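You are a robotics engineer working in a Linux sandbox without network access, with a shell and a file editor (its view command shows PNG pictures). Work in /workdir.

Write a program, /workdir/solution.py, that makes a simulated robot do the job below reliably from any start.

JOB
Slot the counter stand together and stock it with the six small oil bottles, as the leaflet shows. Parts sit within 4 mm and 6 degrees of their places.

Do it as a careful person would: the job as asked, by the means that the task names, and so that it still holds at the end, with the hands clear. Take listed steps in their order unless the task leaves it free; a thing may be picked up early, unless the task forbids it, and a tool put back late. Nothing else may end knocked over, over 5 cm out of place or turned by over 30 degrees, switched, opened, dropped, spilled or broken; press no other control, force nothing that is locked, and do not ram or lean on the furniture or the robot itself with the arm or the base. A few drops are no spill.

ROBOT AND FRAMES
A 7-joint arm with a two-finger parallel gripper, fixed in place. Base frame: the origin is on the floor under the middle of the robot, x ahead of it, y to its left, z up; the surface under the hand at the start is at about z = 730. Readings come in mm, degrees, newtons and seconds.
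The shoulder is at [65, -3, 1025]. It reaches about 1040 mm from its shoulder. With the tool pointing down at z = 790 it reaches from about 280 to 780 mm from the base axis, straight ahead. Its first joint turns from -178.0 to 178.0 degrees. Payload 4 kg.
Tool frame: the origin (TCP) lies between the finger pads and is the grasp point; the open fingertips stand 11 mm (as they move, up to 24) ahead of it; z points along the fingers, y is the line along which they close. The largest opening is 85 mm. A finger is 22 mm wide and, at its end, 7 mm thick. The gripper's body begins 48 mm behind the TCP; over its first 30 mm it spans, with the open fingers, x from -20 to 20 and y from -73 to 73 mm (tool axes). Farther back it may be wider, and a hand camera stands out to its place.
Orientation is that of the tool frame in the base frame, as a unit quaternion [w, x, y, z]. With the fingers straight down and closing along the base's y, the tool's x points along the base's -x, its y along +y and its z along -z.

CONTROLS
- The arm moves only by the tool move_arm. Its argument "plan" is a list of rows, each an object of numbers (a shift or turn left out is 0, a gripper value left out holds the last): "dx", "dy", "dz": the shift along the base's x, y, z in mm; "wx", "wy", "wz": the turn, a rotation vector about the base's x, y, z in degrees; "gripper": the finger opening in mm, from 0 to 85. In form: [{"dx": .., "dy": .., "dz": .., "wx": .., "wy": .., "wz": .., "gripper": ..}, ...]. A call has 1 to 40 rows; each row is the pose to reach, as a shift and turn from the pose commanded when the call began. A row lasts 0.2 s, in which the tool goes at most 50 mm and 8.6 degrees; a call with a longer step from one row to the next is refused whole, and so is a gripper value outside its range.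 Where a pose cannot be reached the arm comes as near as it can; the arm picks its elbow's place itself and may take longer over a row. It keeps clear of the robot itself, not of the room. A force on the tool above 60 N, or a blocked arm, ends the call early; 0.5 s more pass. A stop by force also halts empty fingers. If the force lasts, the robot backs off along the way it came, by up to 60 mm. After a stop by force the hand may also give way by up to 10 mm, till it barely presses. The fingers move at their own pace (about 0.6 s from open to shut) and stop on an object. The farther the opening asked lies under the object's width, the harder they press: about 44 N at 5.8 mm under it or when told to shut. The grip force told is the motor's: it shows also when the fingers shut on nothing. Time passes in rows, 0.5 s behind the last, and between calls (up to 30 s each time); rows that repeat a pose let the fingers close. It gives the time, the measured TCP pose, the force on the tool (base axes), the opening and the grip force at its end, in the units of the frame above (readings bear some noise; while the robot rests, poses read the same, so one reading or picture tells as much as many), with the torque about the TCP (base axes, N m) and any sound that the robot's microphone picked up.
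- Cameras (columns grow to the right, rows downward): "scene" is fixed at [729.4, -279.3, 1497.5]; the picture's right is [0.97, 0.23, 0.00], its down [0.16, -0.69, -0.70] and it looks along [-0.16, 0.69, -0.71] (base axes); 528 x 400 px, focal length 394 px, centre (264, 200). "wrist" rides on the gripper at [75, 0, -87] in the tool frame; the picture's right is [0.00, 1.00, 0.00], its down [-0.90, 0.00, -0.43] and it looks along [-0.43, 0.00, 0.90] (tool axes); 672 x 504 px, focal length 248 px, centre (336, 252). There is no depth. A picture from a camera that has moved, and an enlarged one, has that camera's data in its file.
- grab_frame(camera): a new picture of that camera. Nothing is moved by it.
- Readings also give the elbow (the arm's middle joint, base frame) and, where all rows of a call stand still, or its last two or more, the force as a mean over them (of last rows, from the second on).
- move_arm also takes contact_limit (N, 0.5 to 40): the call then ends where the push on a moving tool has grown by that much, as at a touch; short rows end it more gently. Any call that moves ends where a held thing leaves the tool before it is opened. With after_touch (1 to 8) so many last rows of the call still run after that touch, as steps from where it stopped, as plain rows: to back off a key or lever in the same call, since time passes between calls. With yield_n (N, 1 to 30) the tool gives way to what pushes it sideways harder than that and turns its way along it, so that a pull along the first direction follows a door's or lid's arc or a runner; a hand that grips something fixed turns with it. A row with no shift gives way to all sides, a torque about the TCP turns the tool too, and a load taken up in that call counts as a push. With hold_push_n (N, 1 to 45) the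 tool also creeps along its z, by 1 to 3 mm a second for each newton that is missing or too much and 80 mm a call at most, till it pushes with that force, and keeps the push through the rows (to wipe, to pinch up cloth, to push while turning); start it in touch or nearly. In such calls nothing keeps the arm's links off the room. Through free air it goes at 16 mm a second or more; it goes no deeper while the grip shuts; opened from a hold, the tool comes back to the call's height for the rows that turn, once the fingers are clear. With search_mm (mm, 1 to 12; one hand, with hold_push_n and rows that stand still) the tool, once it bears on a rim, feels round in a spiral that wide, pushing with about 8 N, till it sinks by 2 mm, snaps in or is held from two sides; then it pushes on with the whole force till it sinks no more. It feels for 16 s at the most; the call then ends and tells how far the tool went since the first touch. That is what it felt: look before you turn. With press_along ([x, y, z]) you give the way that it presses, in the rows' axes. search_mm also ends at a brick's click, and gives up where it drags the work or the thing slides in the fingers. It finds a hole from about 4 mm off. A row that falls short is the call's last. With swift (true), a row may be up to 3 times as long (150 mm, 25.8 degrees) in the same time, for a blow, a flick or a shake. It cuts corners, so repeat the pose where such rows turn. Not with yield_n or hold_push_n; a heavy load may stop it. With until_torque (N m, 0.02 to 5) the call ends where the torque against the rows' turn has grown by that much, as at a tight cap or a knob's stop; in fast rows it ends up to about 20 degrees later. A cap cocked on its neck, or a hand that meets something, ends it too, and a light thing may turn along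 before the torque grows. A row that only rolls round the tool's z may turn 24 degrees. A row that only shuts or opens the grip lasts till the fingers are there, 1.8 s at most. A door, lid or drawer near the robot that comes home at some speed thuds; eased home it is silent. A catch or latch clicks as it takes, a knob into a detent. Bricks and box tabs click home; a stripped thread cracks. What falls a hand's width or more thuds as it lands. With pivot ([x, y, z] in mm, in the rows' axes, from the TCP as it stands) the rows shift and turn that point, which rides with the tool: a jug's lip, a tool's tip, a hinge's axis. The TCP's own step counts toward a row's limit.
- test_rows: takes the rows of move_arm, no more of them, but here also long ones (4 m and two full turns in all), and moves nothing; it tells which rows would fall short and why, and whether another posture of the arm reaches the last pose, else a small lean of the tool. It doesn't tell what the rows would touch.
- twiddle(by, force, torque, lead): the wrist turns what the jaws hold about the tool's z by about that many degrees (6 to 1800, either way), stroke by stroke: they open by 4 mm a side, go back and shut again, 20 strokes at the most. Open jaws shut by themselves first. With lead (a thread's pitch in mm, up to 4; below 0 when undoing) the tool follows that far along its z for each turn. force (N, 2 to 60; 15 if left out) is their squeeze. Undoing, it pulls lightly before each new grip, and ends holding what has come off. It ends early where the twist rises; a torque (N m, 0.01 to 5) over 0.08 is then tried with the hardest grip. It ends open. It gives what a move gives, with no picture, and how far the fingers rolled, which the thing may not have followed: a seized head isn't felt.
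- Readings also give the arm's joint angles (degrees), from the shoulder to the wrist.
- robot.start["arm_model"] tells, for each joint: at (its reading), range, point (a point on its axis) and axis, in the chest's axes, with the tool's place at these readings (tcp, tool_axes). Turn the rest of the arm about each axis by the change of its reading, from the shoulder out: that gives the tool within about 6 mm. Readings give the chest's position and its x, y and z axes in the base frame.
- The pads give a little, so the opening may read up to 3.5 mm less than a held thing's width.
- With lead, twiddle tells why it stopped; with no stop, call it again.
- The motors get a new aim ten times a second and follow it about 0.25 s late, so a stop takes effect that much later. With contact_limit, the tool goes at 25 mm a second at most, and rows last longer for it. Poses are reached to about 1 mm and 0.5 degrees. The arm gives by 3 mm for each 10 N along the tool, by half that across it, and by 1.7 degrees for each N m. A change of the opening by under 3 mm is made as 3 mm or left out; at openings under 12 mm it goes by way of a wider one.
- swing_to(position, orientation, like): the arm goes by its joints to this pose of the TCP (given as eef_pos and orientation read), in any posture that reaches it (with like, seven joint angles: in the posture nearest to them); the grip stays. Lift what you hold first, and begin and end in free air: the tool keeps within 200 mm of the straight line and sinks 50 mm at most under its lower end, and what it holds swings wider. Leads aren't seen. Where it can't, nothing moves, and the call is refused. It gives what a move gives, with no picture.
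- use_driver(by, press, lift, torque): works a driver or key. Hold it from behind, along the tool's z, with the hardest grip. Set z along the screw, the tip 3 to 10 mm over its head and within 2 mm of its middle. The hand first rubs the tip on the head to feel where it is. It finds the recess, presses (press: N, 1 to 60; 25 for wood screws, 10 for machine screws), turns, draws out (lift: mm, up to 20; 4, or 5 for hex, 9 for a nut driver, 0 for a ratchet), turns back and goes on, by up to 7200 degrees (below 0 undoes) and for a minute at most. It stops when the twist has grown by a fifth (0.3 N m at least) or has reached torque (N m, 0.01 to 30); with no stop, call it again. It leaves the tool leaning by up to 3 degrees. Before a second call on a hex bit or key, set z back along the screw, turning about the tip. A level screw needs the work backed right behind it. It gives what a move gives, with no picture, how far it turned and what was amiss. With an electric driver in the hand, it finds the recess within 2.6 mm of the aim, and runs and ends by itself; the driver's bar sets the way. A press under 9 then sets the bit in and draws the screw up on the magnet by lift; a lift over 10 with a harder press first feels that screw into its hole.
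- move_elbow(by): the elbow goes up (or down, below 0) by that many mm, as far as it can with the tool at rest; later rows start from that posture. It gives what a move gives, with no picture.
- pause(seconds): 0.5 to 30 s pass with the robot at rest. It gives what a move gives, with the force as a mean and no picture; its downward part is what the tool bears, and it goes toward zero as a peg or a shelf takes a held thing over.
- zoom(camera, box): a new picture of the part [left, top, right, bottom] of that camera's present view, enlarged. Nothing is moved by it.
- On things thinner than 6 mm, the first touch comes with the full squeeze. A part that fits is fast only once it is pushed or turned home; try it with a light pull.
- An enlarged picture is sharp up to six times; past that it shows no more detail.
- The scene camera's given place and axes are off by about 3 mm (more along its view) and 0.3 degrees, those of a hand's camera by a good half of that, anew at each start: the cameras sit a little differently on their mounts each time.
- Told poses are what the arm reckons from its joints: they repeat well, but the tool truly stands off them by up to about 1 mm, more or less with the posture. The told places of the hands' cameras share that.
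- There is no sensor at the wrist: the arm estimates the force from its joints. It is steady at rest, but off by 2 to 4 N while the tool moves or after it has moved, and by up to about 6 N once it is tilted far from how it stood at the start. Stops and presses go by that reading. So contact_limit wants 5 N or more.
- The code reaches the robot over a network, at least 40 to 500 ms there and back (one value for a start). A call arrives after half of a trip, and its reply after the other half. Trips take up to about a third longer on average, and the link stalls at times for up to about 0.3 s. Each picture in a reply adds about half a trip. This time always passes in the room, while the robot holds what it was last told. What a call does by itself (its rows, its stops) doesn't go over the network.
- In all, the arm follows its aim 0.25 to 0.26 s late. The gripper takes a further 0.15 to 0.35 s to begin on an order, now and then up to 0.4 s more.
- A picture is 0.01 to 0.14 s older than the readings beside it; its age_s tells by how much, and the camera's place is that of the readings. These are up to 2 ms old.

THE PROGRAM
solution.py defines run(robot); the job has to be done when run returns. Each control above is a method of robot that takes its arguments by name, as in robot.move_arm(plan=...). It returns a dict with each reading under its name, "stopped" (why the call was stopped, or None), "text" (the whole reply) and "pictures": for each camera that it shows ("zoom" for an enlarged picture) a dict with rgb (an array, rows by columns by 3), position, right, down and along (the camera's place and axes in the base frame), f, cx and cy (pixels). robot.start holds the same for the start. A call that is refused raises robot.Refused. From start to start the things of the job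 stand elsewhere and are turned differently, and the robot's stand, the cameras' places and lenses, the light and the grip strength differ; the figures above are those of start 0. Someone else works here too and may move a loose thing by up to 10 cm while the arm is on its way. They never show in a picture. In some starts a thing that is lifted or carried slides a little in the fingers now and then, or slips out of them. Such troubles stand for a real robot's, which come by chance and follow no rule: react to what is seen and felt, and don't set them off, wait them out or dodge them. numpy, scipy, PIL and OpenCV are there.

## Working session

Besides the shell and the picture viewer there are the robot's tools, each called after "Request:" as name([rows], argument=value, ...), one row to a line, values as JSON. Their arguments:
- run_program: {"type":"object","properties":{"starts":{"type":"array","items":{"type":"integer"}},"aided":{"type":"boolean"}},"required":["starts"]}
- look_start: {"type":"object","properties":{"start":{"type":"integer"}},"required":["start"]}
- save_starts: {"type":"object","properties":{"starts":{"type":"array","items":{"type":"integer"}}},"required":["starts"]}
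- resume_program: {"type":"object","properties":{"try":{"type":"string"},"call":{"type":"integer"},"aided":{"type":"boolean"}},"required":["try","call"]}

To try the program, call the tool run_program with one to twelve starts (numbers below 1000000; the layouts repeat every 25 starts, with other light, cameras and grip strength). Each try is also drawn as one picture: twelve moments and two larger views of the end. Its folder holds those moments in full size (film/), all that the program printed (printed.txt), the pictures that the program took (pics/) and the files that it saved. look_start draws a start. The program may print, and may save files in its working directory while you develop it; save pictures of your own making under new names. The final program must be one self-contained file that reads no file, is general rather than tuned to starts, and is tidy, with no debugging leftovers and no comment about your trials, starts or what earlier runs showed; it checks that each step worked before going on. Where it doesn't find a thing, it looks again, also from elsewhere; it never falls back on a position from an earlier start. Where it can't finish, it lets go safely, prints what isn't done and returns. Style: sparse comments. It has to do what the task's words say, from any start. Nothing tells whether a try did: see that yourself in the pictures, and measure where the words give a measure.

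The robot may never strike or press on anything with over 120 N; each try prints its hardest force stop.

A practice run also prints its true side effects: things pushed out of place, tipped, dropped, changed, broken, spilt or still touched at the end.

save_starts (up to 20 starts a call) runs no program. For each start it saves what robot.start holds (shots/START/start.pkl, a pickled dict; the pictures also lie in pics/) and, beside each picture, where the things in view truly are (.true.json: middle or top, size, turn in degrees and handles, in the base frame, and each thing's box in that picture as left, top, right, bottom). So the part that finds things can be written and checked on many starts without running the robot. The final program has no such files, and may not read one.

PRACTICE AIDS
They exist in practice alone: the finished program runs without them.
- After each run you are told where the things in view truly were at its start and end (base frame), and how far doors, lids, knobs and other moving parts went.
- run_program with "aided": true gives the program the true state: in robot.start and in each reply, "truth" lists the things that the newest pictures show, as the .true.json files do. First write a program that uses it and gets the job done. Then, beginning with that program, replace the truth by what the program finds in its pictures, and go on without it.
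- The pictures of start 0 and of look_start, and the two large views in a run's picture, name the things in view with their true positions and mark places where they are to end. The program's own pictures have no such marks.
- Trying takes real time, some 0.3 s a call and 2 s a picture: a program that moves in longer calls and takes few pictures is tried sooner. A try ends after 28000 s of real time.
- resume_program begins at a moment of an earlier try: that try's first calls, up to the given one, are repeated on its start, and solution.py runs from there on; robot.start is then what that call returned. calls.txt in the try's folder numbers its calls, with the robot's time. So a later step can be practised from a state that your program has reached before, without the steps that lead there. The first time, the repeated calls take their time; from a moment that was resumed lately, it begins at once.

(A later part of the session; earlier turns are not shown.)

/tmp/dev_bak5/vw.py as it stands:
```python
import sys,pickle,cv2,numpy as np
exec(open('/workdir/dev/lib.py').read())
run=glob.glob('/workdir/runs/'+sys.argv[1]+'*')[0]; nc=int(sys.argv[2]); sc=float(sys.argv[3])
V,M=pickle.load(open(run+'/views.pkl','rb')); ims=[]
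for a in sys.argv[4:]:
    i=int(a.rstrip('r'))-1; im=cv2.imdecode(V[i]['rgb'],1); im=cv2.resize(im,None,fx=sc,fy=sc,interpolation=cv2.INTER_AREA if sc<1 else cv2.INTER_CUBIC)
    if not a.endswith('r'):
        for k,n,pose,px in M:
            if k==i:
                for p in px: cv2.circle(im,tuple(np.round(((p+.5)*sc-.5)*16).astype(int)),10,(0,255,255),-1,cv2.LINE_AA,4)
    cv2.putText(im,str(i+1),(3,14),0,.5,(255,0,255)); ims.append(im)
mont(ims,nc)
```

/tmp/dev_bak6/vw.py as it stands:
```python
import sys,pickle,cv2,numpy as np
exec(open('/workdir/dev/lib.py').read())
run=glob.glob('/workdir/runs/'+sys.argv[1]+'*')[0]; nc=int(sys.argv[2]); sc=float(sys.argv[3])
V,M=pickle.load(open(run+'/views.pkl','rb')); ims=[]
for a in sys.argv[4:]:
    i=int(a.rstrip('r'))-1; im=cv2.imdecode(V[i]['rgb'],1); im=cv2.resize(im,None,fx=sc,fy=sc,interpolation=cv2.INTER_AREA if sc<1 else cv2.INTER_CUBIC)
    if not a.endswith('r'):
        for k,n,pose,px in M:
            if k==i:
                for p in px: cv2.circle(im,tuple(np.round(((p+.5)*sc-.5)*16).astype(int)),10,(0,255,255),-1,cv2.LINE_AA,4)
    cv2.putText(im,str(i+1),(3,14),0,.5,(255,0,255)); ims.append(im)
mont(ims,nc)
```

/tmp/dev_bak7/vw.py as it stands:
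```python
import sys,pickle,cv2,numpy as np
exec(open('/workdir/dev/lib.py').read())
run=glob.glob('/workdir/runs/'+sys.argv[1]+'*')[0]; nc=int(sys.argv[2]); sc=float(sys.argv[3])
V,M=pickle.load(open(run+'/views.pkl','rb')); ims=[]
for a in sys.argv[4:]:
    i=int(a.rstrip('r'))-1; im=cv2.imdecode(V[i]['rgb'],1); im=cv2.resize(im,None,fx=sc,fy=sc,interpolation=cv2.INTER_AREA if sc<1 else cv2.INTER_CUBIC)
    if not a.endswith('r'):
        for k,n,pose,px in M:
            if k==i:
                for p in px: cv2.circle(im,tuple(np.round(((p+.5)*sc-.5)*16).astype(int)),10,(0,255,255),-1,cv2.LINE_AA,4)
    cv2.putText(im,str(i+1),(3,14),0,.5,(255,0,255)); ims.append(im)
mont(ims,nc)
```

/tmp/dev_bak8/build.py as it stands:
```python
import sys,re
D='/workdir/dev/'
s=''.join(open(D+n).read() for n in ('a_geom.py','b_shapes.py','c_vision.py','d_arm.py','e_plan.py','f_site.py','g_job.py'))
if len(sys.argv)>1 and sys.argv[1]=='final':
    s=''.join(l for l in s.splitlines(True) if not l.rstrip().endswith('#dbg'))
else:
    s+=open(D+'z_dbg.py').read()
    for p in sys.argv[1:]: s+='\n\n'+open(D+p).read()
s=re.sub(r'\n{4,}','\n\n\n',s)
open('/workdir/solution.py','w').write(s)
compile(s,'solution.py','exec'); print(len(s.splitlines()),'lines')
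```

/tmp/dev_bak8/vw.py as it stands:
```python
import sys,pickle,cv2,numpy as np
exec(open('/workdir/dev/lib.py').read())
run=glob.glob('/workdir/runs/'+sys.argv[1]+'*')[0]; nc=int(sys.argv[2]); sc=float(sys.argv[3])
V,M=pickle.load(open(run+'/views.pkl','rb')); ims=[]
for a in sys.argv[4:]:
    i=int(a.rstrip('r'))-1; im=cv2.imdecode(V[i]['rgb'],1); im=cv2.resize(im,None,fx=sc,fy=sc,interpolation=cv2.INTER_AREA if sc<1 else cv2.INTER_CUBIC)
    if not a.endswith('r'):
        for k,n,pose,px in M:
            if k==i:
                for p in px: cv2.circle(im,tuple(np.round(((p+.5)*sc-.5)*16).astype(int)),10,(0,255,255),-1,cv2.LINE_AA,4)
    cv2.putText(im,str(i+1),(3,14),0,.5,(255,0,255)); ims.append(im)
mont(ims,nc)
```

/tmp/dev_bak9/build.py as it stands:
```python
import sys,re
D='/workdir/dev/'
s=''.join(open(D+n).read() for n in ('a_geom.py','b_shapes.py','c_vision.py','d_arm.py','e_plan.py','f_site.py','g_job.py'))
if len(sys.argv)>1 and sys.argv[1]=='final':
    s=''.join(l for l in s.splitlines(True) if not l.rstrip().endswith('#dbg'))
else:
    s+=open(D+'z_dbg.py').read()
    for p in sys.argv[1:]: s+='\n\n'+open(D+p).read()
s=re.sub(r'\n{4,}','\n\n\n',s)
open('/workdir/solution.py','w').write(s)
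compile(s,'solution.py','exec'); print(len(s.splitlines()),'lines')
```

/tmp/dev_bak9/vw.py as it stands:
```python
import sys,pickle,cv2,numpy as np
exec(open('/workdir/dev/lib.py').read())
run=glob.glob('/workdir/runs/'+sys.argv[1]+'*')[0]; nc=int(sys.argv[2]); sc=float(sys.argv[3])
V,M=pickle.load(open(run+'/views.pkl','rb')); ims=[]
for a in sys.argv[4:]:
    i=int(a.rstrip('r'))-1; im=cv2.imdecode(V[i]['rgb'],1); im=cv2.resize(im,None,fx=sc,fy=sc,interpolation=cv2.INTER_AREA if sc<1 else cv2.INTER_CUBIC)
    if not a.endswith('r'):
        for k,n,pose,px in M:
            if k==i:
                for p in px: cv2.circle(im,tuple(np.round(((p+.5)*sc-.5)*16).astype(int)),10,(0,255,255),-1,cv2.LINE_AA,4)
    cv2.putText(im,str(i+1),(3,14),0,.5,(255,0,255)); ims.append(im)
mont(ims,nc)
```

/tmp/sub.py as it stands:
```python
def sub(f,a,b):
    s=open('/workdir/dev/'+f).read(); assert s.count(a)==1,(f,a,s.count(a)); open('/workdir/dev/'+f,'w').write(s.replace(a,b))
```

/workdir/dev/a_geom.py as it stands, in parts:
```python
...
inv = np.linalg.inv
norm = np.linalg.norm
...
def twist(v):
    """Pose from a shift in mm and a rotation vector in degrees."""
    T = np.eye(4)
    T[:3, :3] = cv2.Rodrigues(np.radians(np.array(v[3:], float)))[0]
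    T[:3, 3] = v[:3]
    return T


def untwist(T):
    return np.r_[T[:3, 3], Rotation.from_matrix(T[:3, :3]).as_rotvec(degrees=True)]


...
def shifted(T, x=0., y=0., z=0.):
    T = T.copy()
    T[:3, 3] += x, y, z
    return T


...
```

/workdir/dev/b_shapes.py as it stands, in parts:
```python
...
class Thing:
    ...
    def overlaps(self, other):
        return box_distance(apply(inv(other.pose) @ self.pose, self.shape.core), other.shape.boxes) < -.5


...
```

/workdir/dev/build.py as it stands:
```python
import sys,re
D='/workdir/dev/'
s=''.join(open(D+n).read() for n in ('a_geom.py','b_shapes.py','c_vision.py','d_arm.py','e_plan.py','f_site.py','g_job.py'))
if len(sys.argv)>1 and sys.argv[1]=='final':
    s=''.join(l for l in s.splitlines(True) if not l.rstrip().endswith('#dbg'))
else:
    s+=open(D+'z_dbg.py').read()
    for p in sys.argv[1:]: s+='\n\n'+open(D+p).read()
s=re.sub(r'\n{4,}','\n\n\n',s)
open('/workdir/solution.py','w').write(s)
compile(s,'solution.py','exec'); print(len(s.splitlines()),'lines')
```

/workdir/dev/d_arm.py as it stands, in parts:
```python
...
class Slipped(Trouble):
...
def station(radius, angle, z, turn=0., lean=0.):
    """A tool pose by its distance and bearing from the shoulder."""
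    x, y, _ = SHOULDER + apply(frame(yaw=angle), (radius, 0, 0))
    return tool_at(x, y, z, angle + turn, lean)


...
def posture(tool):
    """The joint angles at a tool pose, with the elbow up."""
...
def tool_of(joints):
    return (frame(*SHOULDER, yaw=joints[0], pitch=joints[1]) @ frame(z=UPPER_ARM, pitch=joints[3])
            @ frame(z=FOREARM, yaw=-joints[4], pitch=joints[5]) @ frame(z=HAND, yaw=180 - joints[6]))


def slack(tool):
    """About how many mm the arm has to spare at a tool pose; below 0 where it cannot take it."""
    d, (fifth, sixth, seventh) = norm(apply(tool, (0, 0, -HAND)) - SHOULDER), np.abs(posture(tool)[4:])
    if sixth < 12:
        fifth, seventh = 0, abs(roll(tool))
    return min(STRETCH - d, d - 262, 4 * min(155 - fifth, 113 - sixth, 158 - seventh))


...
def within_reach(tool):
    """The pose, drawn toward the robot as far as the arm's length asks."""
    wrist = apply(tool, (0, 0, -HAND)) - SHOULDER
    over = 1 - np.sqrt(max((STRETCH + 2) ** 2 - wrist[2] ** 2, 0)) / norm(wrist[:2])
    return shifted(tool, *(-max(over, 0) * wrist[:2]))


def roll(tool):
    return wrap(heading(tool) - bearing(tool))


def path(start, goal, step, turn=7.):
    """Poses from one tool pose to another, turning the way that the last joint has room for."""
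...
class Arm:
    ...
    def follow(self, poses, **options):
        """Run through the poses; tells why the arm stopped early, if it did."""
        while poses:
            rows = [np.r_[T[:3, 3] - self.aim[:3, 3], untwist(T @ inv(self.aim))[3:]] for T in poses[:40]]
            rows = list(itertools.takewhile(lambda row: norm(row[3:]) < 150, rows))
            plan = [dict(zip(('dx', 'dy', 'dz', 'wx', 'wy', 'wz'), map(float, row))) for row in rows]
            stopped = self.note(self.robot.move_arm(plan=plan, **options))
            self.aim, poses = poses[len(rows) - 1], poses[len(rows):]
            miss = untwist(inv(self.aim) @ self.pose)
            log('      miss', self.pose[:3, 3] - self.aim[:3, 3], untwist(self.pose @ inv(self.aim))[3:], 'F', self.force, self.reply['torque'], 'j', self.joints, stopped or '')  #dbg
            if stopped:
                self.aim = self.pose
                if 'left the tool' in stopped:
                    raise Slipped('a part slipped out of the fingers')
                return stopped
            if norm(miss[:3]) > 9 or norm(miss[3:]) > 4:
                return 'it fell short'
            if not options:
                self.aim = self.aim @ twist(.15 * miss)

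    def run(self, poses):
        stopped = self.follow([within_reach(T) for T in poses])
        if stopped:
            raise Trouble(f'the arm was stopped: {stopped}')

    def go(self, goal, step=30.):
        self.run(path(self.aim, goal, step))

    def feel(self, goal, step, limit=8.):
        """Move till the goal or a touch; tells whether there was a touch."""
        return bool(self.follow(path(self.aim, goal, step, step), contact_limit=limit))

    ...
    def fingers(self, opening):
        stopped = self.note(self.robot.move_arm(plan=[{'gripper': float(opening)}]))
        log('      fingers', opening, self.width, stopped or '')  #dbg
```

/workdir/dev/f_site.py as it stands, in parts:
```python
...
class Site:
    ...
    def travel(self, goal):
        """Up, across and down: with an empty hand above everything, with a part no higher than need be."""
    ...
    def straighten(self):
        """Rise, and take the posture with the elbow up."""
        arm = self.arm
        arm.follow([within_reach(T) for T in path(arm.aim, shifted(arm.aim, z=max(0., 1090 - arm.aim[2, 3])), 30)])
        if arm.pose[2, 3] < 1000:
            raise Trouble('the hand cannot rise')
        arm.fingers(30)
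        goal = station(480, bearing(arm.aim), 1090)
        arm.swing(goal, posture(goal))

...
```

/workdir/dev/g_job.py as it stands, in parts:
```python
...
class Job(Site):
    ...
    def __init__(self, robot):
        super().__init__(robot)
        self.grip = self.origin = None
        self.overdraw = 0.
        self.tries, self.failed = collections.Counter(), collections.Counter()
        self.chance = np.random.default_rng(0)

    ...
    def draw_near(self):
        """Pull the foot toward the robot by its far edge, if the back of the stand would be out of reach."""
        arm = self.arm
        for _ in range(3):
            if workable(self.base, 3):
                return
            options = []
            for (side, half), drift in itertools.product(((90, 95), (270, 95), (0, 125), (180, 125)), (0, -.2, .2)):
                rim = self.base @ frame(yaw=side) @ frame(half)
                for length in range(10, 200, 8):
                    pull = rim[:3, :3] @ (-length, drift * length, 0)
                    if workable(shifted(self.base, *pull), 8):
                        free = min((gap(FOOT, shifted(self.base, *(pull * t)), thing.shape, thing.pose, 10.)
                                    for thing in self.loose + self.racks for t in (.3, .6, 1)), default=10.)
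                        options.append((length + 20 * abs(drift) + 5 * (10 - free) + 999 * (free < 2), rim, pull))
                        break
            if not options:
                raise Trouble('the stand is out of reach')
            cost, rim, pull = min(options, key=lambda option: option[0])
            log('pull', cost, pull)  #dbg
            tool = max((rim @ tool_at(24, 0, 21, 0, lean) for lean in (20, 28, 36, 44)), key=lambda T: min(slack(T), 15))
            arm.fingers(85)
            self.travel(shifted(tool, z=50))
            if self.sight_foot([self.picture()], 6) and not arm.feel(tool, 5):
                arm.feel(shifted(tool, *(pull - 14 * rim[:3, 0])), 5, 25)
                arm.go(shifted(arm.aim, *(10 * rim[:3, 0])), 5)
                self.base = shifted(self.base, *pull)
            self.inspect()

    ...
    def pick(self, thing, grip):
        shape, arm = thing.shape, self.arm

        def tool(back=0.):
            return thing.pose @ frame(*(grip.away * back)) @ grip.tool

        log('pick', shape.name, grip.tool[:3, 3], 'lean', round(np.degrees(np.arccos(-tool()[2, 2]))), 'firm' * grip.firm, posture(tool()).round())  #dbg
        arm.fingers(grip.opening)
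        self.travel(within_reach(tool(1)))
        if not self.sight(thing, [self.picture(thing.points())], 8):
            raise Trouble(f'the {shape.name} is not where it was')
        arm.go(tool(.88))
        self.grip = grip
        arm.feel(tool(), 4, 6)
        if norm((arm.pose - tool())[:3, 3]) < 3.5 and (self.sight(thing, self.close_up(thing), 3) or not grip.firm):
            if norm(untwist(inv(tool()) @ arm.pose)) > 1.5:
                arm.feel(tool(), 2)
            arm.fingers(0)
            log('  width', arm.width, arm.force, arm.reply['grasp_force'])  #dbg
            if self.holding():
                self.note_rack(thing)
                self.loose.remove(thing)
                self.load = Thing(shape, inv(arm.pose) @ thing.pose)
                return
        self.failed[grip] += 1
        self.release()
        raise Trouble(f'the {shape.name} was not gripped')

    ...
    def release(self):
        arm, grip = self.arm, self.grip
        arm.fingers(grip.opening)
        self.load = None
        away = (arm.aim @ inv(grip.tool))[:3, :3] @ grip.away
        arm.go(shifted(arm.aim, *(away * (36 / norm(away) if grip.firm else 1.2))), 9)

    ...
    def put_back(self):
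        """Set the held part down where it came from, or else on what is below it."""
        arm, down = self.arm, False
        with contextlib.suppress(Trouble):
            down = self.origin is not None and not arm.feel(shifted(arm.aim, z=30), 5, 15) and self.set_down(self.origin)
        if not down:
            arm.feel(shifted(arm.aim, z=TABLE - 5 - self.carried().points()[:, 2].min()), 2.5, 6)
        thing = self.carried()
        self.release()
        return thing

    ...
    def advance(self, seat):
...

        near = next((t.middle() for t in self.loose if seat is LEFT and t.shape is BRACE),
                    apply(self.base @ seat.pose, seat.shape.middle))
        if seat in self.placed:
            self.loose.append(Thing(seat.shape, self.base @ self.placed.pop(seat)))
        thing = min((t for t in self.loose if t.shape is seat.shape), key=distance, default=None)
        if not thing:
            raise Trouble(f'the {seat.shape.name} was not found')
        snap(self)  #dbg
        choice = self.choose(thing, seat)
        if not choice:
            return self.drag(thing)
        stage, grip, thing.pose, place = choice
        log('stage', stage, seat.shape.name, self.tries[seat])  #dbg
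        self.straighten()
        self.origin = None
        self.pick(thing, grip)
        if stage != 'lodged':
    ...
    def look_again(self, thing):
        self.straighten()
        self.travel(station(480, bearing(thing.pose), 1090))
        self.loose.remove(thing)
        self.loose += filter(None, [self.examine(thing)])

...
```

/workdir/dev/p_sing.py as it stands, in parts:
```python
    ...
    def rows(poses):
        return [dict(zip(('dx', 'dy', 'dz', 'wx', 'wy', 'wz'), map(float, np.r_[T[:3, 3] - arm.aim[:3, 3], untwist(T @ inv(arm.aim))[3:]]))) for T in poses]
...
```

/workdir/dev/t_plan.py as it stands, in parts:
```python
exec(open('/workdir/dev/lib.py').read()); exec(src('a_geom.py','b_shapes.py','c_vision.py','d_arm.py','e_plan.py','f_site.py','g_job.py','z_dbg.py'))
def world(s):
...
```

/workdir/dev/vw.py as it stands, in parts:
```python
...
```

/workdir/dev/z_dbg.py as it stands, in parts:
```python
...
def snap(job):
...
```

```bash
cd /workdir; cat > /tmp/e1.py <<'EOF'
exec(open('/tmp/sub.py').read())
sub('d_arm.py','''def roll(tool):
''','''def attainable(tool):
    """The pose, within reach and tilted as far as the sixth joint's stop asks."""
    for _ in range(12):
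        tool = within_reach(tool)
        joints = posture(tool)
        if joints[5] < 114.5:
            break
        joints[5] -= .4 * (joints[5] - 113)
        tool = np.c_[tool_of(joints)[:, :3], tool[:, 3]]
    return tool


def roll(tool):
''')
sub('d_arm.py','''            if stopped:
                self.aim = self.pose
                if 'left the tool' in stopped:
                    raise Slipped('a part slipped out of the fingers')
                return stopped
            if norm(miss[:3]) > 9 or norm(miss[3:]) > 4:
                return 'it fell short'
''','''            if stopped or norm(miss[:3]) > 9 or norm(miss[3:]) > 4:
                self.aim = self.pose
                if stopped and 'left the tool' in stopped:
                    raise Slipped('a part slipped out of the fingers')
                return stopped or 'it fell short'
''')
sub('d_arm.py','''        stopped = self.follow([within_reach(T) for T in poses])
''','''        rows = [self.aim]
        for T in poses:
            step = untwist(inv(rows[-1]) @ attainable(T))
            n = int(max(norm(step[:3]) / 48, norm(step[3:]) / 8.3)) + 1
            rows += [rows[-1] @ twist(step * (k + 1) / n) for k in range(n)]
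        stopped = self.follow(rows[1:])
''')
sub('f_site.py','''        arm.follow([within_reach(T) for T in path(arm.aim, shifted(arm.aim, z=max(0., 1090 - arm.aim[2, 3])), 30)])
''','''        with contextlib.suppress(Trouble):
            arm.go(shifted(arm.aim, z=max(0., 1090 - arm.aim[2, 3])))
''')
sub('g_job.py','''        self.failed[grip] += 1
        self.release()
''','''        self.failed[grip] += 1
        self.release()
''')
sub('g_job.py','''        arm.fingers(grip.opening)
        self.travel(within_reach(tool(1)))
''','''        self.doubted = thing
        arm.fingers(grip.opening)
        self.travel(within_reach(tool(1)))
''')
sub('g_job.py','''                self.load = Thing(shape, inv(arm.pose) @ thing.pose)
                return
''','''                self.load, self.doubted = Thing(shape, inv(arm.pose) @ thing.pose), None
                return
''')
sub('g_job.py','''        self.grip = self.origin = None
''','''        self.grip = self.origin = self.doubted = None
''')
sub('g_job.py','''        snap(self)  #dbg
''','''        if self.doubted and self.doubted.overlaps(thing):
            self.doubted = None
            return self.look_again(thing)
        snap(self)  #dbg
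''')
sub('g_job.py','''                arm.feel(shifted(tool, *(pull - 14 * rim[:3, 0])), 5, 25)
                arm.go(shifted(arm.aim, *(10 * rim[:3, 0])), 5)
                self.base = shifted(self.base, *pull)
''','''                arm.feel(shifted(tool, *(pull - 14 * rim[:3, 0])), 5, 25)
                self.base = shifted(self.base, *((arm.pose - tool)[:2, 3] + 14 * rim[:2, 0]))
                arm.go(shifted(arm.aim, *(10 * rim[:3, 0])), 5)
''')
EOF
python /tmp/e1.py; cat > /tmp/t1.py <<'EOF'
__name__='x'
exec(open('/workdir/dev/t_plan.py').read())
for r,z,lean in ((480,1000,-25),(480,1090,-25),(400,1090,-40),(600,1090,-10),(700,1090,0),(300,1090,-60),(480,1090,0)):
    T=station(r,30,z,lean=lean); A=attainable(T)
    print(posture(within_reach(T)).round(), posture(A).round(), untwist(inv(T)@A).round(), round(slack(A)))
EOF
python /tmp/t1.py; ls runs/035_start25 runs/035_start25/film; grep -n -B1 -A3 '^ *59\b' runs/035_start25/calls.txt | cut -c1-300
```

```text
[ 30.  45.   0.  52.  -0. 108.   0.] [ 30.  45.   0.  52.  -0. 108.   0.] [ 0. -0.  0. -0. -0. -0.] 22
[ 30.  46.   0.  35.  -0. 124.   0.] [ 30.  39.   0.  46.   0. 114.   0.] [ 0. -0.  0. -0.  7. -0.] -3
[ 30.  43.   0.  49.   0. 129.   0.] [ 30.  32.   0.  60.   0. 114.   0.] [ 0.  0.  0.  0. 14. -0.] -3
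[ 30.  52.   0.  18.  -0. 120.   0.] [ 30.  47.   0.  28.  -0. 113.   0.] [-29.   0.   5.   0.   3.  -0.] 2
[ 30.  51.   0.  18.  -0. 111.   0.] [ 30.  51.   0.  18.  -0. 111.   0.] [-78.   0.   0.   0.   0.  -0.] -2
[ 30.  40.   0.  69.  -0. 131.   0.] [ 30.  25.   0.  77.   0. 114.   0.] [-0.  0. -0. -0. 23. -0.] -6
[30. 23.  0. 69.  0. 88.  0.] [30. 23.  0. 69.  0. 88.  0.] [ 0. -0.  0.  0.  0. -0.] 101
runs/035_start25:
calls.txt
film
film.png
log.txt
pics
printed.txt
solution.py
states.pkl
truth.pkl
views.pkl

runs/035_start25/film:
00_0s.png
01_105s.png
02_208s.png
03_501s.png
04_894s.png
05_1227s.png
06_1607s.png
07_1963s.png
08_2538s.png
09_3375s.png
10_3745s.png
11_3964s.png
58-58 170.4 s move_arm
59:59 173.9 s move_arm
60-60 175.0 s move_arm
61-61 181.2 s move_arm
62-62 182.5 s pause
```

```bash
cd /workdir; cat runs/035_start25/printed.txt | cut -c1-200 | head; python dev/vw.py 035_start25 2 1 17 18 19 20; grep -h -A8 '\] pull 94' runs/030_start25/log.txt runs/03[1-4]*/log.txt| sed 's/  */ /g' | cut -c1-170 | head -20
```

```text
gave up yellow bottle
gave up sign board
Stopped: the hand cannot rise
Stopped: the hand cannot rise
['[18|63] TROUBLE the stand is not where it was None', "[82|401] TROUBLE dropped ('green rail', array([522.32, 344.48, 913.8 ]))", "[131|615] TROUBLE dropped ('yellow rail', array([420.62, 398.75, 893
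views 430 time 3964.0 cpu 500 MB 451grep: runs/030_start25/log.txt: No such file or directory
```

View /tmp/m.png

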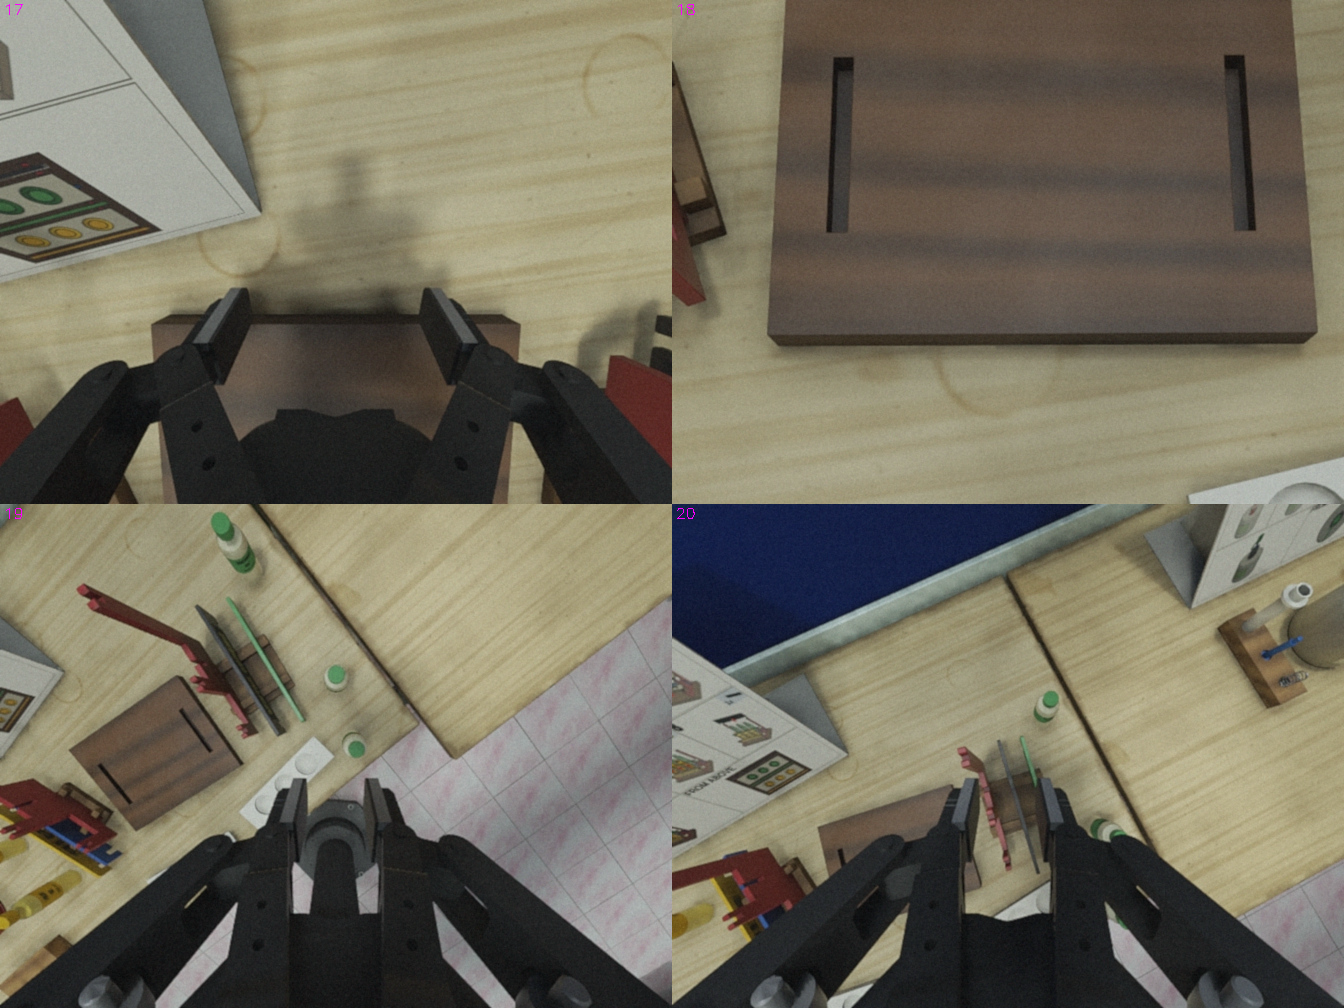

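```bash
cd /workdir; python dev/t_plan.py && python dev/build.py && tail -3 solution.py | cut -c1-100
```

```text
0 2 s26/0.1 s26/0.3 s16/1.7 s6/1.4 s6/1.8 s16/4.8 s16/2.1 s15/0.3 s15/0.3 s33/2.0 s15/0.3 s15/0.4 s15/0.4 s16/2.0 1
1 2 s26/0.1 s26/0.3 s16/1.7 s6/1.3 s6/1.8 s16/4.8 s16/2.1 s25/1.1 s15/0.3 s15/0.4 s15/0.1 s25/1.3 s15/0.3 s16/1.5 1
2 2 s26/0.2 s26/0.3 s16/1.8 s6/2.6 s6/2.0 s16/4.9 s16/2.2 s25/1.1 s15/0.4 s15/0.3 s15/0.1 s15/0.4 s15/0.4 s16/1.0 1
3 2 s26/0.2 s26/0.8 s16/1.6 s6/1.0 s6/1.8 s16/4.7 s16/6.9 s15/0.2 s25/1.2 s15/0.4 s15/0.1 s15/0.4 s15/0.2 s16/0.8 1
4 2 s26/0.9 s26/0.7 s16/1.2 s6/0.9 s6/1.2 s16/4.3 s16/1.5 s46/3.2 s15/0.3 s33/2.6 s15/0.1 s15/0.1 s15/0.2 s16/0.4 1
5 2 s26/0.1 s26/0.5 s16/1.7 s6/1.6 s6/3.5 s16/7.3 s16/2.1 s15/0.1 s40/2.9 s15/0.4 s15/0.1 s15/0.3 s15/0.4 s16/1.8 1
6 2 s26/0.1 s26/0.4 s16/1.8 s6/1.5 s6/1.8 s16/4.9 s16/2.2 s15/0.1 s25/1.2 s15/0.4 s15/0.1 s15/0.4 s15/0.5 s16/1.0 1
7 2 s26/0.1 s26/0.6 s16/1.7 s6/1.3 s6/2.4 s16/4.7 s16/3.0 s15/0.1 s15/0.6 s15/0.2 s15/0.1 s15/0.2 s15/0.4 s16/1.0 1
8 2 s26/0.1 s26/0.7 s16/1.6 s6/1.1 s6/1.5 s16/4.8 s16/2.0 s25/1.1 s25/1.2 s15/0.2 s15/0.1 s15/0.4 s15/0.2 s16/0.9 1
9 2 s26/0.3 s26/0.4 s16/2.0 s6/1.4 s6/1.8 s16/4.8 s16/2.4 s15/0.0 s15/0.2 s15/0.5 s15/0.3 s15/0.4 s15/0.5 s16/0.9 1
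10 2 s26/0.1 s26/0.5 s16/1.7 s6/1.2 s6/1.7 s16/6.4 s16/2.1 s15/0.1 s15/0.5 s15/0.3 s15/0.1 s15/0.4 s15/0.4 s16/1.0 1
11 2 s26/0.2 s26/0.6 s16/1.8 s6/1.0 s6/1.9 s16/4.8 s16/2.2 s15/0.3 s15/0.3 s15/0.4 s15/0.1 s15/0.3 s15/0.4 s16/1.5 1
2039 lines
        if t['name'] in _NAMES and t['name'] != 'stand foot' and 'bottle' not in t['name'][-6:] and 
            out.append(f"{t['name'][:2]}({p[0]:.0f},{t['centre'][2]:.0f})t{t['tilt']}")
    return ' '.join(out)
```

Request:
run_program(starts=[50,57,58,59,60,61], aided=true)

```text
start 50: the program ran to its end; ended at 1335 s after 707 calls; force stops 0; side effects: none; picture: runs/036_start50/film.png
truly, at the start (base frame, mm): stand foot middle [587.0, 397.0, 740.0], turned -54.0 degrees; side panel middle [444.0, 526.0, 845.0], turned -34.0 degrees; side panel middle [686.0, 240.0, 845.0], turned -55.0 degrees; cross brace middle [410.0, 549.0, 760.0], turned 56.0 degrees; yellow price rail middle [375.0, 573.0, 756.0], turned 56.0 degrees; green price rail middle [734.0, 171.0, 756.0], turned 35.0 degrees; sign board middle [710.0, 206.0, 769.0], turned 35.0 degrees; bottle shelf middle [330.0, 312.0, 736.0], turned -54.0 degrees; small palm oil bottle middle [219.0, 440.0, 788.0], turned 34.0 degrees; small palm oil bottle middle [343.0, 675.0, 788.0], turned 120.0 degrees; small palm oil bottle middle [278.0, 570.0, 788.0], turned 38.0 degrees; bottle shelf middle [520.0, 136.0, 736.0], turned -40.0 degrees; small coconut oil bottle middle [715.0, 55.0, 788.0], turned -65.0 degrees; small coconut oil bottle middle [880.0, 211.0, 788.0], turned 133.0 degrees; small coconut oil bottle middle [614.0, 17.0, 788.0], turned -113.0 degrees; board holder middle [410.0, 549.0, 742.0], turned -34.0 degrees
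truly, at the end (base frame, mm): stand foot middle [511.0, 354.0, 740.0], turned -53.0 degrees; side panel middle [454.0, 430.0, 841.0], turned -53.0 degrees; side panel middle [568.0, 279.0, 841.0], turned -53.0 degrees; cross brace middle [542.0, 378.0, 786.0], turned 127.0 degrees; yellow price rail middle [448.0, 308.0, 798.0], turned 127.0 degrees; green price rail middle [511.0, 355.0, 838.0], turned 127.0 degrees; sign board middle [573.0, 401.0, 947.0], turned 127.0 degrees; bottle shelf middle [480.0, 331.0, 770.0], turned -53.0 degrees; small palm oil bottle middle [445.0, 377.0, 828.0], turned -4.0 degrees; small palm oil bottle middle [514.0, 285.0, 828.0], turned 82.0 degrees; small palm oil bottle middle [480.0, 331.0, 828.0], turned -15.0 degrees; bottle shelf middle [542.0, 378.0, 812.0], turned 127.0 degrees; small coconut oil bottle middle [542.0, 377.0, 870.0], turned -29.0 degrees; small coconut oil bottle middle [577.0, 332.0, 870.0], turned 111.0 degrees; small coconut oil bottle middle [508.0, 424.0, 870.0], turned -61.0 degrees; board holder middle [710.0, 206.0, 742.0], turned -54.0 degrees
['[125|671] TROUBLE the arm was stopped: it fell short None'] 14 done
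views 136 time 1334.7 cpu 105 MB 354

start 57: the program ran to its end; ended at 1054 s after 523 calls; force stops 0; side effects: none; picture: runs/036_start57/film.png
truly, at the start (base frame, mm): stand foot middle [558.0, 303.0, 740.0], turned -44.0 degrees; side panel middle [414.0, 405.0, 845.0], turned -51.0 degrees; side panel middle [637.0, 101.0, 845.0], turned -61.0 degrees; cross brace middle [387.0, 438.0, 760.0], turned 39.0 degrees; yellow price rail middle [360.0, 470.0, 756.0], turned 39.0 degrees; green price rail middle [677.0, 28.0, 756.0], turned 29.0 degrees; sign board middle [657.0, 65.0, 769.0], turned 29.0 degrees; bottle shelf middle [312.0, 231.0, 736.0], turned -44.0 degrees; small palm oil bottle middle [262.0, 481.0, 788.0], turned 52.0 degrees; small palm oil bottle middle [195.0, 536.0, 788.0], turned -48.0 degrees; small palm oil bottle middle [449.0, 206.0, 788.0], turned -116.0 degrees; bottle shelf middle [560.0, -86.0, 736.0], turned -48.0 degrees; small coconut oil bottle middle [780.0, 171.0, 788.0], turned 132.0 degrees; small coconut oil bottle middle [678.0, -79.0, 788.0], turned 131.0 degrees; small coconut oil bottle middle [829.0, 95.0, 788.0], turned -54.0 degrees; board holder middle [657.0, 65.0, 742.0], turned -61.0 degrees
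truly, at the end (base frame, mm): stand foot middle [558.0, 303.0, 740.0], turned -44.0 degrees; side panel middle [490.0, 369.0, 841.0], turned -43.0 degrees; side panel middle [626.0, 238.0, 841.0], turned -44.0 degrees; cross brace middle [585.0, 331.0, 786.0], turned -44.0 degrees; yellow price rail middle [504.0, 247.0, 796.0], turned 136.0 degrees; green price rail middle [558.0, 303.0, 838.0], turned -44.0 degrees; sign board middle [611.0, 360.0, 947.0], turned -44.0 degrees; bottle shelf middle [531.0, 275.0, 770.0], turned -43.0 degrees; small palm oil bottle middle [531.0, 276.0, 828.0], turned 38.0 degrees; small palm oil bottle middle [573.0, 235.0, 828.0], turned -137.0 degrees; small palm oil bottle middle [490.0, 315.0, 828.0], turned -115.0 degrees; bottle shelf middle [585.0, 331.0, 812.0], turned -44.0 degrees; small coconut oil bottle middle [545.0, 371.0, 870.0], turned 163.0 degrees; small coconut oil bottle middle [627.0, 292.0, 870.0], turned 131.0 degrees; small coconut oil bottle middle [586.0, 331.0, 870.0], turned -53.0 degrees; board holder middle [657.0, 65.0, 742.0], turned -61.0 degrees
['[101|487] TROUBLE the arm was stopped: it fell short None'] 14 done
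views 112 time 1053.6 cpu 97 MB 292

start 58: the program ran to its end; ended at 1608 s after 758 calls; force stops 0; side effects: none; picture: runs/036_start58/film.png
truly, at the start (base frame, mm): stand foot middle [581.0, 236.0, 740.0], turned -42.0 degrees; side panel middle [368.0, 350.0, 845.0], turned -40.0 degrees; side panel middle [653.0, 72.0, 845.0], turned -48.0 degrees; cross brace middle [336.0, 377.0, 760.0], turned 50.0 degrees; yellow price rail middle [304.0, 404.0, 756.0], turned 50.0 degrees; green price rail middle [709.0, 10.0, 756.0], turned 42.0 degrees; sign board middle [681.0, 41.0, 769.0], turned 42.0 degrees; bottle shelf middle [331.0, 161.0, 736.0], turned -37.0 degrees; small palm oil bottle middle [156.0, 388.0, 788.0], turned 10.0 degrees; small palm oil bottle middle [487.0, 430.0, 788.0], turned 109.0 degrees; small palm oil bottle middle [207.0, 499.0, 788.0], turned 101.0 degrees; bottle shelf middle [520.0, -23.0, 736.0], turned -46.0 degrees; small coconut oil bottle middle [718.0, -82.0, 788.0], turned -137.0 degrees; small coconut oil bottle middle [859.0, 84.0, 788.0], turned -33.0 degrees; small coconut oil bottle middle [828.0, 182.0, 788.0], turned -121.0 degrees; board holder middle [681.0, 41.0, 742.0], turned -48.0 degrees
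truly, at the end (base frame, mm): stand foot middle [580.0, 236.0, 740.0], turned -42.0 degrees; side panel middle [510.0, 300.0, 841.0], turned -42.0 degrees; side panel middle [651.0, 173.0, 841.0], turned -42.0 degrees; cross brace middle [606.0, 265.0, 786.0], turned -42.0 degrees; yellow price rail middle [528.0, 178.0, 796.0], turned -42.0 degrees; green price rail middle [580.0, 236.0, 838.0], turned -42.0 degrees; sign board middle [633.0, 294.0, 947.0], turned -42.0 degrees; bottle shelf middle [554.0, 207.0, 770.0], turned -42.0 degrees; small palm oil bottle middle [554.0, 207.0, 828.0], turned -94.0 degrees; small palm oil bottle middle [511.0, 245.0, 828.0], turned 97.0 degrees; small palm oil bottle middle [596.0, 168.0, 828.0], turned 14.0 degrees; bottle shelf middle [606.0, 265.0, 812.0], turned -42.0 degrees; small coconut oil bottle middle [649.0, 226.0, 870.0], turned -119.0 degrees; small coconut oil bottle middle [605.0, 265.0, 870.0], turned -30.0 degrees; small coconut oil bottle middle [565.0, 302.0, 870.0], turned -88.0 degrees; board holder middle [681.0, 41.0, 742.0], turned -48.0 degrees
["[33|130] TROUBLE a part slipped out of the fingers ('cross brace', array([356.1 , 367.61, ", '[69|307] TROUBLE the arm was stopped: it fell short None', "[124|590] TROUBLE a part slipped out of the fingers ('yellow bottle', array([155.32, 385.7", '[152|722] TROUBLE the arm was stopped: it fell short None'] 14 done
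views 163 time 1607.4 cpu 171 MB 307

start 59: the program ran to its end; ended at 1356 s after 715 calls; force stops 0; side effects: none; picture: runs/036_start59/film.png
truly, at the start (base frame, mm): stand foot middle [464.0, 381.0, 740.0], turned -43.0 degrees; side panel middle [274.0, 487.0, 845.0], turned -53.0 degrees; side panel middle [577.0, 254.0, 845.0], turned -47.0 degrees; cross brace middle [248.0, 521.0, 760.0], turned 37.0 degrees; yellow price rail middle [223.0, 554.0, 756.0], turned 37.0 degrees; green price rail middle [635.0, 193.0, 756.0], turned 43.0 degrees; sign board middle [606.0, 224.0, 769.0], turned 43.0 degrees; bottle shelf middle [253.0, 301.0, 736.0], turned -44.0 degrees; small palm oil bottle middle [392.0, 552.0, 788.0], turned 50.0 degrees; small palm oil bottle middle [150.0, 631.0, 788.0], turned 36.0 degrees; small palm oil bottle middle [119.0, 429.0, 788.0], turned 164.0 degrees; bottle shelf middle [439.0, 98.0, 736.0], turned -44.0 degrees; small coconut oil bottle middle [771.0, 174.0, 788.0], turned 164.0 degrees; small coconut oil bottle middle [632.0, 66.0, 788.0], turned -40.0 degrees; small coconut oil bottle middle [574.0, 26.0, 788.0], turned -107.0 degrees; board holder middle [606.0, 224.0, 742.0], turned -47.0 degrees
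truly, at the end (base frame, mm): stand foot middle [464.0, 381.0, 740.0], turned -43.0 degrees; side panel middle [394.0, 445.0, 841.0], turned -43.0 degrees; side panel middle [533.0, 316.0, 841.0], turned -43.0 degrees; cross brace middle [490.0, 409.0, 786.0], turned -43.0 degrees; yellow price rail middle [410.0, 324.0, 796.0], turned -43.0 degrees; green price rail middle [463.0, 381.0, 838.0], turned -43.0 degrees; sign board middle [517.0, 438.0, 946.0], turned -43.0 degrees; bottle shelf middle [437.0, 352.0, 770.0], turned 137.0 degrees; small palm oil bottle middle [395.0, 391.0, 828.0], turned 67.0 degrees; small palm oil bottle middle [479.0, 313.0, 828.0], turned -21.0 degrees; small palm oil bottle middle [437.0, 352.0, 828.0], turned 105.0 degrees; bottle shelf middle [490.0, 409.0, 812.0], turned -43.0 degrees; small coconut oil bottle middle [449.0, 449.0, 870.0], turned -164.0 degrees; small coconut oil bottle middle [490.0, 409.0, 870.0], turned 59.0 degrees; small coconut oil bottle middle [532.0, 370.0, 870.0], turned -90.0 degrees; board holder middle [606.0, 224.0, 742.0], turned -48.0 degrees
lies small coconut oil bottle [542.0, 112.0, 749.0] 90
['[54|247] TROUBLE the arm was stopped: it fell short None', "[94|452] TROUBLE a part slipped out of the fingers ('green bottle', array([599.35, 145.79,"] 14 done
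views 148 time 1355.5 cpu 122 MB 397

start 60: the program ran to its end; ended at 1371 s after 563 calls; force stops 0; side effects: none; picture: runs/036_start60/film.png
truly, at the start (base frame, mm): stand foot middle [489.0, 307.0, 740.0], turned -40.0 degrees; side panel middle [361.0, 421.0, 845.0], turned -43.0 degrees; side panel middle [619.0, 173.0, 845.0], turned -32.0 degrees; cross brace middle [330.0, 450.0, 760.0], turned 47.0 degrees; yellow price rail middle [299.0, 478.0, 756.0], turned 47.0 degrees; green price rail middle [690.0, 128.0, 756.0], turned 58.0 degrees; sign board middle [655.0, 150.0, 769.0], turned 58.0 degrees; bottle shelf middle [210.0, 293.0, 736.0], turned -54.0 degrees; small palm oil bottle middle [154.0, 620.0, 788.0], turned 11.0 degrees; small palm oil bottle middle [131.0, 422.0, 788.0], turned 44.0 degrees; small palm oil bottle middle [279.0, 573.0, 788.0], turned -174.0 degrees; bottle shelf middle [432.0, 105.0, 736.0], turned -50.0 degrees; small coconut oil bottle middle [588.0, -24.0, 788.0], turned -36.0 degrees; small coconut oil bottle middle [727.0, 56.0, 788.0], turned 117.0 degrees; small coconut oil bottle middle [784.0, 84.0, 788.0], turned -50.0 degrees; board holder middle [655.0, 150.0, 742.0], turned -32.0 degrees
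truly, at the end (base frame, mm): stand foot middle [489.0, 306.0, 740.0], turned -40.0 degrees; side panel middle [416.0, 367.0, 841.0], turned -40.0 degrees; side panel middle [561.0, 244.0, 841.0], turned -40.0 degrees; cross brace middle [514.0, 335.0, 786.0], turned -41.0 degrees; yellow price rail middle [438.0, 246.0, 796.0], turned -40.0 degrees; green price rail middle [489.0, 305.0, 838.0], turned 139.0 degrees; sign board middle [539.0, 365.0, 946.0], turned -41.0 degrees; bottle shelf middle [513.0, 335.0, 812.0], turned 139.0 degrees; small palm oil bottle middle [508.0, 239.0, 828.0], turned -90.0 degrees; small palm oil bottle middle [463.0, 275.0, 828.0], turned -10.0 degrees; small palm oil bottle middle [420.0, 313.0, 828.0], turned 146.0 degrees; bottle shelf middle [463.0, 276.0, 770.0], turned -40.0 degrees; small coconut oil bottle middle [514.0, 335.0, 870.0], turned 43.0 degrees; small coconut oil bottle middle [471.0, 373.0, 870.0], turned 167.0 degrees; small coconut oil bottle middle [556.0, 298.0, 870.0], turned -45.0 degrees; board holder middle [654.0, 150.0, 742.0], turned -32.0 degrees
['[107|527] TROUBLE the arm was stopped: it fell short None'] 14 done
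views 118 time 1370.3 cpu 92 MB 281

start 61: the program ran to its end; ended at 1789 s after 948 calls; force stops 0; side effects: none; picture: runs/036_start61/film.png
truly, at the start (base frame, mm): stand foot middle [613.0, 274.0, 740.0], turned -50.0 degrees; side panel middle [449.0, 367.0, 845.0], turned -62.0 degrees; side panel middle [696.0, 107.0, 845.0], turned -48.0 degrees; cross brace middle [429.0, 405.0, 760.0], turned 28.0 degrees; yellow price rail middle [410.0, 442.0, 756.0], turned 28.0 degrees; green price rail middle [753.0, 45.0, 756.0], turned 42.0 degrees; sign board middle [724.0, 76.0, 769.0], turned 42.0 degrees; bottle shelf middle [364.0, 209.0, 736.0], turned -54.0 degrees; small palm oil bottle middle [307.0, 446.0, 788.0], turned 138.0 degrees; small palm oil bottle middle [189.0, 463.0, 788.0], turned -67.0 degrees; small palm oil bottle middle [229.0, 321.0, 788.0], turned -29.0 degrees; bottle shelf middle [536.0, 38.0, 736.0], turned -44.0 degrees; small coconut oil bottle middle [698.0, -102.0, 788.0], turned -102.0 degrees; small coconut oil bottle middle [610.0, -93.0, 788.0], turned 58.0 degrees; small coconut oil bottle middle [817.0, -30.0, 788.0], turned -133.0 degrees
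truly, at the end (base frame, mm): stand foot middle [593.0, 257.0, 740.0], turned -49.0 degrees; side panel middle [532.0, 328.0, 842.0], turned -49.0 degrees; side panel middle [655.0, 184.0, 841.0], turned -49.0 degrees; cross brace middle [623.0, 282.0, 786.0], turned -49.0 degrees; yellow price rail middle [534.0, 205.0, 796.0], turned -49.0 degrees; green price rail middle [593.0, 256.0, 838.0], turned -49.0 degrees; sign board middle [653.0, 306.0, 953.0], turned -49.0 degrees; bottle shelf middle [623.0, 282.0, 812.0], turned -49.0 degrees; small palm oil bottle middle [527.0, 274.0, 828.0], turned 104.0 degrees; small palm oil bottle middle [601.0, 187.0, 828.0], turned -161.0 degrees; small palm oil bottle middle [565.0, 231.0, 828.0], turned -48.0 degrees; bottle shelf middle [563.0, 231.0, 770.0], turned -49.0 degrees; small coconut oil bottle middle [659.0, 238.0, 870.0], turned -76.0 degrees; small coconut oil bottle middle [586.0, 324.0, 870.0], turned 129.0 degrees; small coconut oil bottle middle [623.0, 281.0, 870.0], turned -92.0 degrees; board holder middle [724.0, 76.0, 742.0], turned -48.0 degrees
['[123|610] TROUBLE the arm was stopped: it fell short None', '[138|672] TROUBLE the arm was stopped: it fell short None', '[151|728] TROUBLE the arm was stopped: it fell short None', '[162|777] TROUBLE the arm was stopped: it fell short None', '[181|863] TROUBLE the arm was stopped: it fell short None', '[192|912] TROUBLE the arm was stopped: it fell short None'] 14 done
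views 203 time 1789.0 cpu 110 MB 356
Not done: 1 x sign board not in place
```

```bash
cd /workdir; for s in 57 60 59; do grep -B7 -A2 'fell short' runs/036_start$s/log.txt | sed 's/  */ /g' | cut -c1-220; echo; done
```

```text
[101|482] miss [-0.63 0.86 5.86] [ 0.35 -0.29 0.01] F [-4.1 0.4 22.7] [-0.4, 0.01, 0.14] j [50.0, 52.6, 29.4, 41.6, -7.9, 85.3, -75.5] 
[101|483] miss [-0.98 1.47 5.86] [ 0.31 -0.39 0.02] F [-4. 0.5 22.7] [-0.41, 0.01, 0.14] j [50.0, 52.6, 29.4, 41.6, -7.9, 85.3, -75.5] 
[101|484] miss [-1.25 1.97 5.86] [ 0.31 -0.39 0.02] F [-5.2 1.5 22.7] [-0.44, -0.03, 0.09] j [49.9, 52.6, 29.4, 41.6, -7.9, 85.3, -75.5] 
[101|485] miss [-1.46 2.4 5.76] [ 0.31 -0.39 0.02] F [-4.9 1.6 22.6] [-0.45, -0.03, 0.1] j [49.9, 52.6, 29.4, 41.6, -7.9, 85.3, -75.5] 
[101|485] squared [-0.63 -0.34 -0.23] [-4.9 1.6 22.6]
[101|486] fingers 22 22.0 
[101|487] miss [ 0.53 -0.6 -11.84] [-0.12 0.39 0. ] F [-3.3 -1. -2.2] [-0.15, -0.58, 0.16] j [48.5, 53.1, 29.1, 36.6, -7.8, 90.2, -74.9] 
[101|487] TROUBLE the arm was stopped: it fell short None
[101|488] miss [-0.53 -0.52 0.19] [-0.04 -0.11 0.01] F [-0.4 -0.6 -2.7] [-0.21, -0.27, -0.01] j [45.0, 52.2, 28.7, 19.1, -7.8, 107.4, -73.7] 
[101|489] fingers 30 30.0 

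[107|522] miss [0.03 0.55 4.05] [ 0.04 -0.19 -0.19] F [-4. -1.1 22.7] [-0.06, -0.12, 0.09] j [58.5, 43.1, 28.0, 60.5, -3.0, 76.3, -78.0] 
[107|523] miss [0.15 0.93 3.75] [ 0.04 -0.19 -0.19] F [-3.5 -1.3 22.2] [-0.08, -0.11, 0.11] j [58.4, 43.1, 27.9, 60.5, -3.1, 76.3, -78.0] 
[107|524] miss [0.23 1.31 3.75] [ 0.04 -0.19 -0.19] F [-3.5 -1.3 22.3] [-0.07, -0.09, 0.1] j [58.4, 43.1, 27.9, 60.5, -3.1, 76.3, -78.0] 
[107|525] miss [0.22 1.59 3.65] [ 0.11 -0.34 -0.17] F [-3.2 0.2 21.6] [-0.06, -0.14, 0.08] j [58.4, 43.0, 27.9, 60.6, -3.1, 76.1, -77.9] 
[107|525] squared [-0.06 -0.22 -2.34] [-3.2 0.2 21.6]
[107|526] fingers 22 22.0 
[107|527] miss [ -0.43 -0.6 -11.35] [-0.32 0.2 -0.11] F [-1.4 -0.6 -2.5] [-0.04, -0.18, 0.09] j [57.9, 42.5, 27.9, 57.6, -2.8, 80.2, -77.3] 
[107|527] TROUBLE the arm was stopped: it fell short None
[107|528] miss [-0.2 0.2 -0.5] [ 0.04 0.11 -0.01] F [-1.5 -1. 0. ] [0.15, -0.09, 0.15] j [55.1, 42.1, 27.7, 40.8, -2.8, 96.5, -75.5] 
[107|529] fingers 30 30.0 

[54|243] eased 1.4 [-0.84 0.3 6.15] lag 2.8 [-0.9 -0.1 4.7] False
[54|244] miss [0.02 0.56 3.55] [0.05 0.1 0.13] F [-0.5 -3.9 7.6] [0.14, 0.07, 0.19] j [56.2, 50.2, 18.8, 71.1, -8.9, 60.1, -82.2] 
[54|244] eased 1.4 [-0.41 0.41 3.55] lag 3.6 [-0.5 -3.9 7.6] False
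[54|245] miss [ 0.42 0.86 11.45] [-0.01 -0.38 -0. ] F [-3. -7. 18.3] [0.02, 0.06, 0.15] j [56.5, 50.5, 19.0, 71.6, -8.8, 59.2, -82.6] 
[54|245] pushed [-0.16 1.02 -0.55 0.25 -0.28 -0. ] [-3. -7. 18.3] [0.02, 0.06, 0.15]
[54|246] fingers 70 70.5 
[54|247] miss [ -0.37 -1.04 -10.49] [-0. 0. 0.] F [-0.6 -0.7 0.3] [0.05, -0.1, 0.02] j [56.7, 48.4, 19.3, 70.6, -8.3, 62.1, -82.6] 
[54|247] TROUBLE the arm was stopped: it fell short None
[54|248] miss [ 0.3 0.1 -0.37] [-0.24 0.34 -0.02] F [0.2 0.1 0.4] [-0.01, -0.15, 0.11] j [53.4, 42.5, 20.2, 37.0, -6.8, 101.1, -82.5] 
[54|249] fingers 30 30.4 
```

```bash
cd /workdir; cat > solution.py <<'EOF'
def run(robot):
    r = robot.move_arm(plan=[{'dx': 30. * k, 'dy': 30. * k} for k in range(1, 30)])
    print(r['stopped'], {k: v for k, v in r.items() if k not in ('pictures', 'text', 'truth')}); print(r['text'][:900])
    r = robot.move_arm(plan=[{'dx': -10., 'dy': -10.}])
    print(r['eef_pos'])
    r = robot.move_arm(plan=[{'dx': 3. * k, 'dy': 3. * k} for k in range(1, 30)], contact_limit=10)
    print(r['stopped'], r['eef_pos']); print(r['text'][:400])
    raise SystemError
EOF
```

```text
(no output)
```

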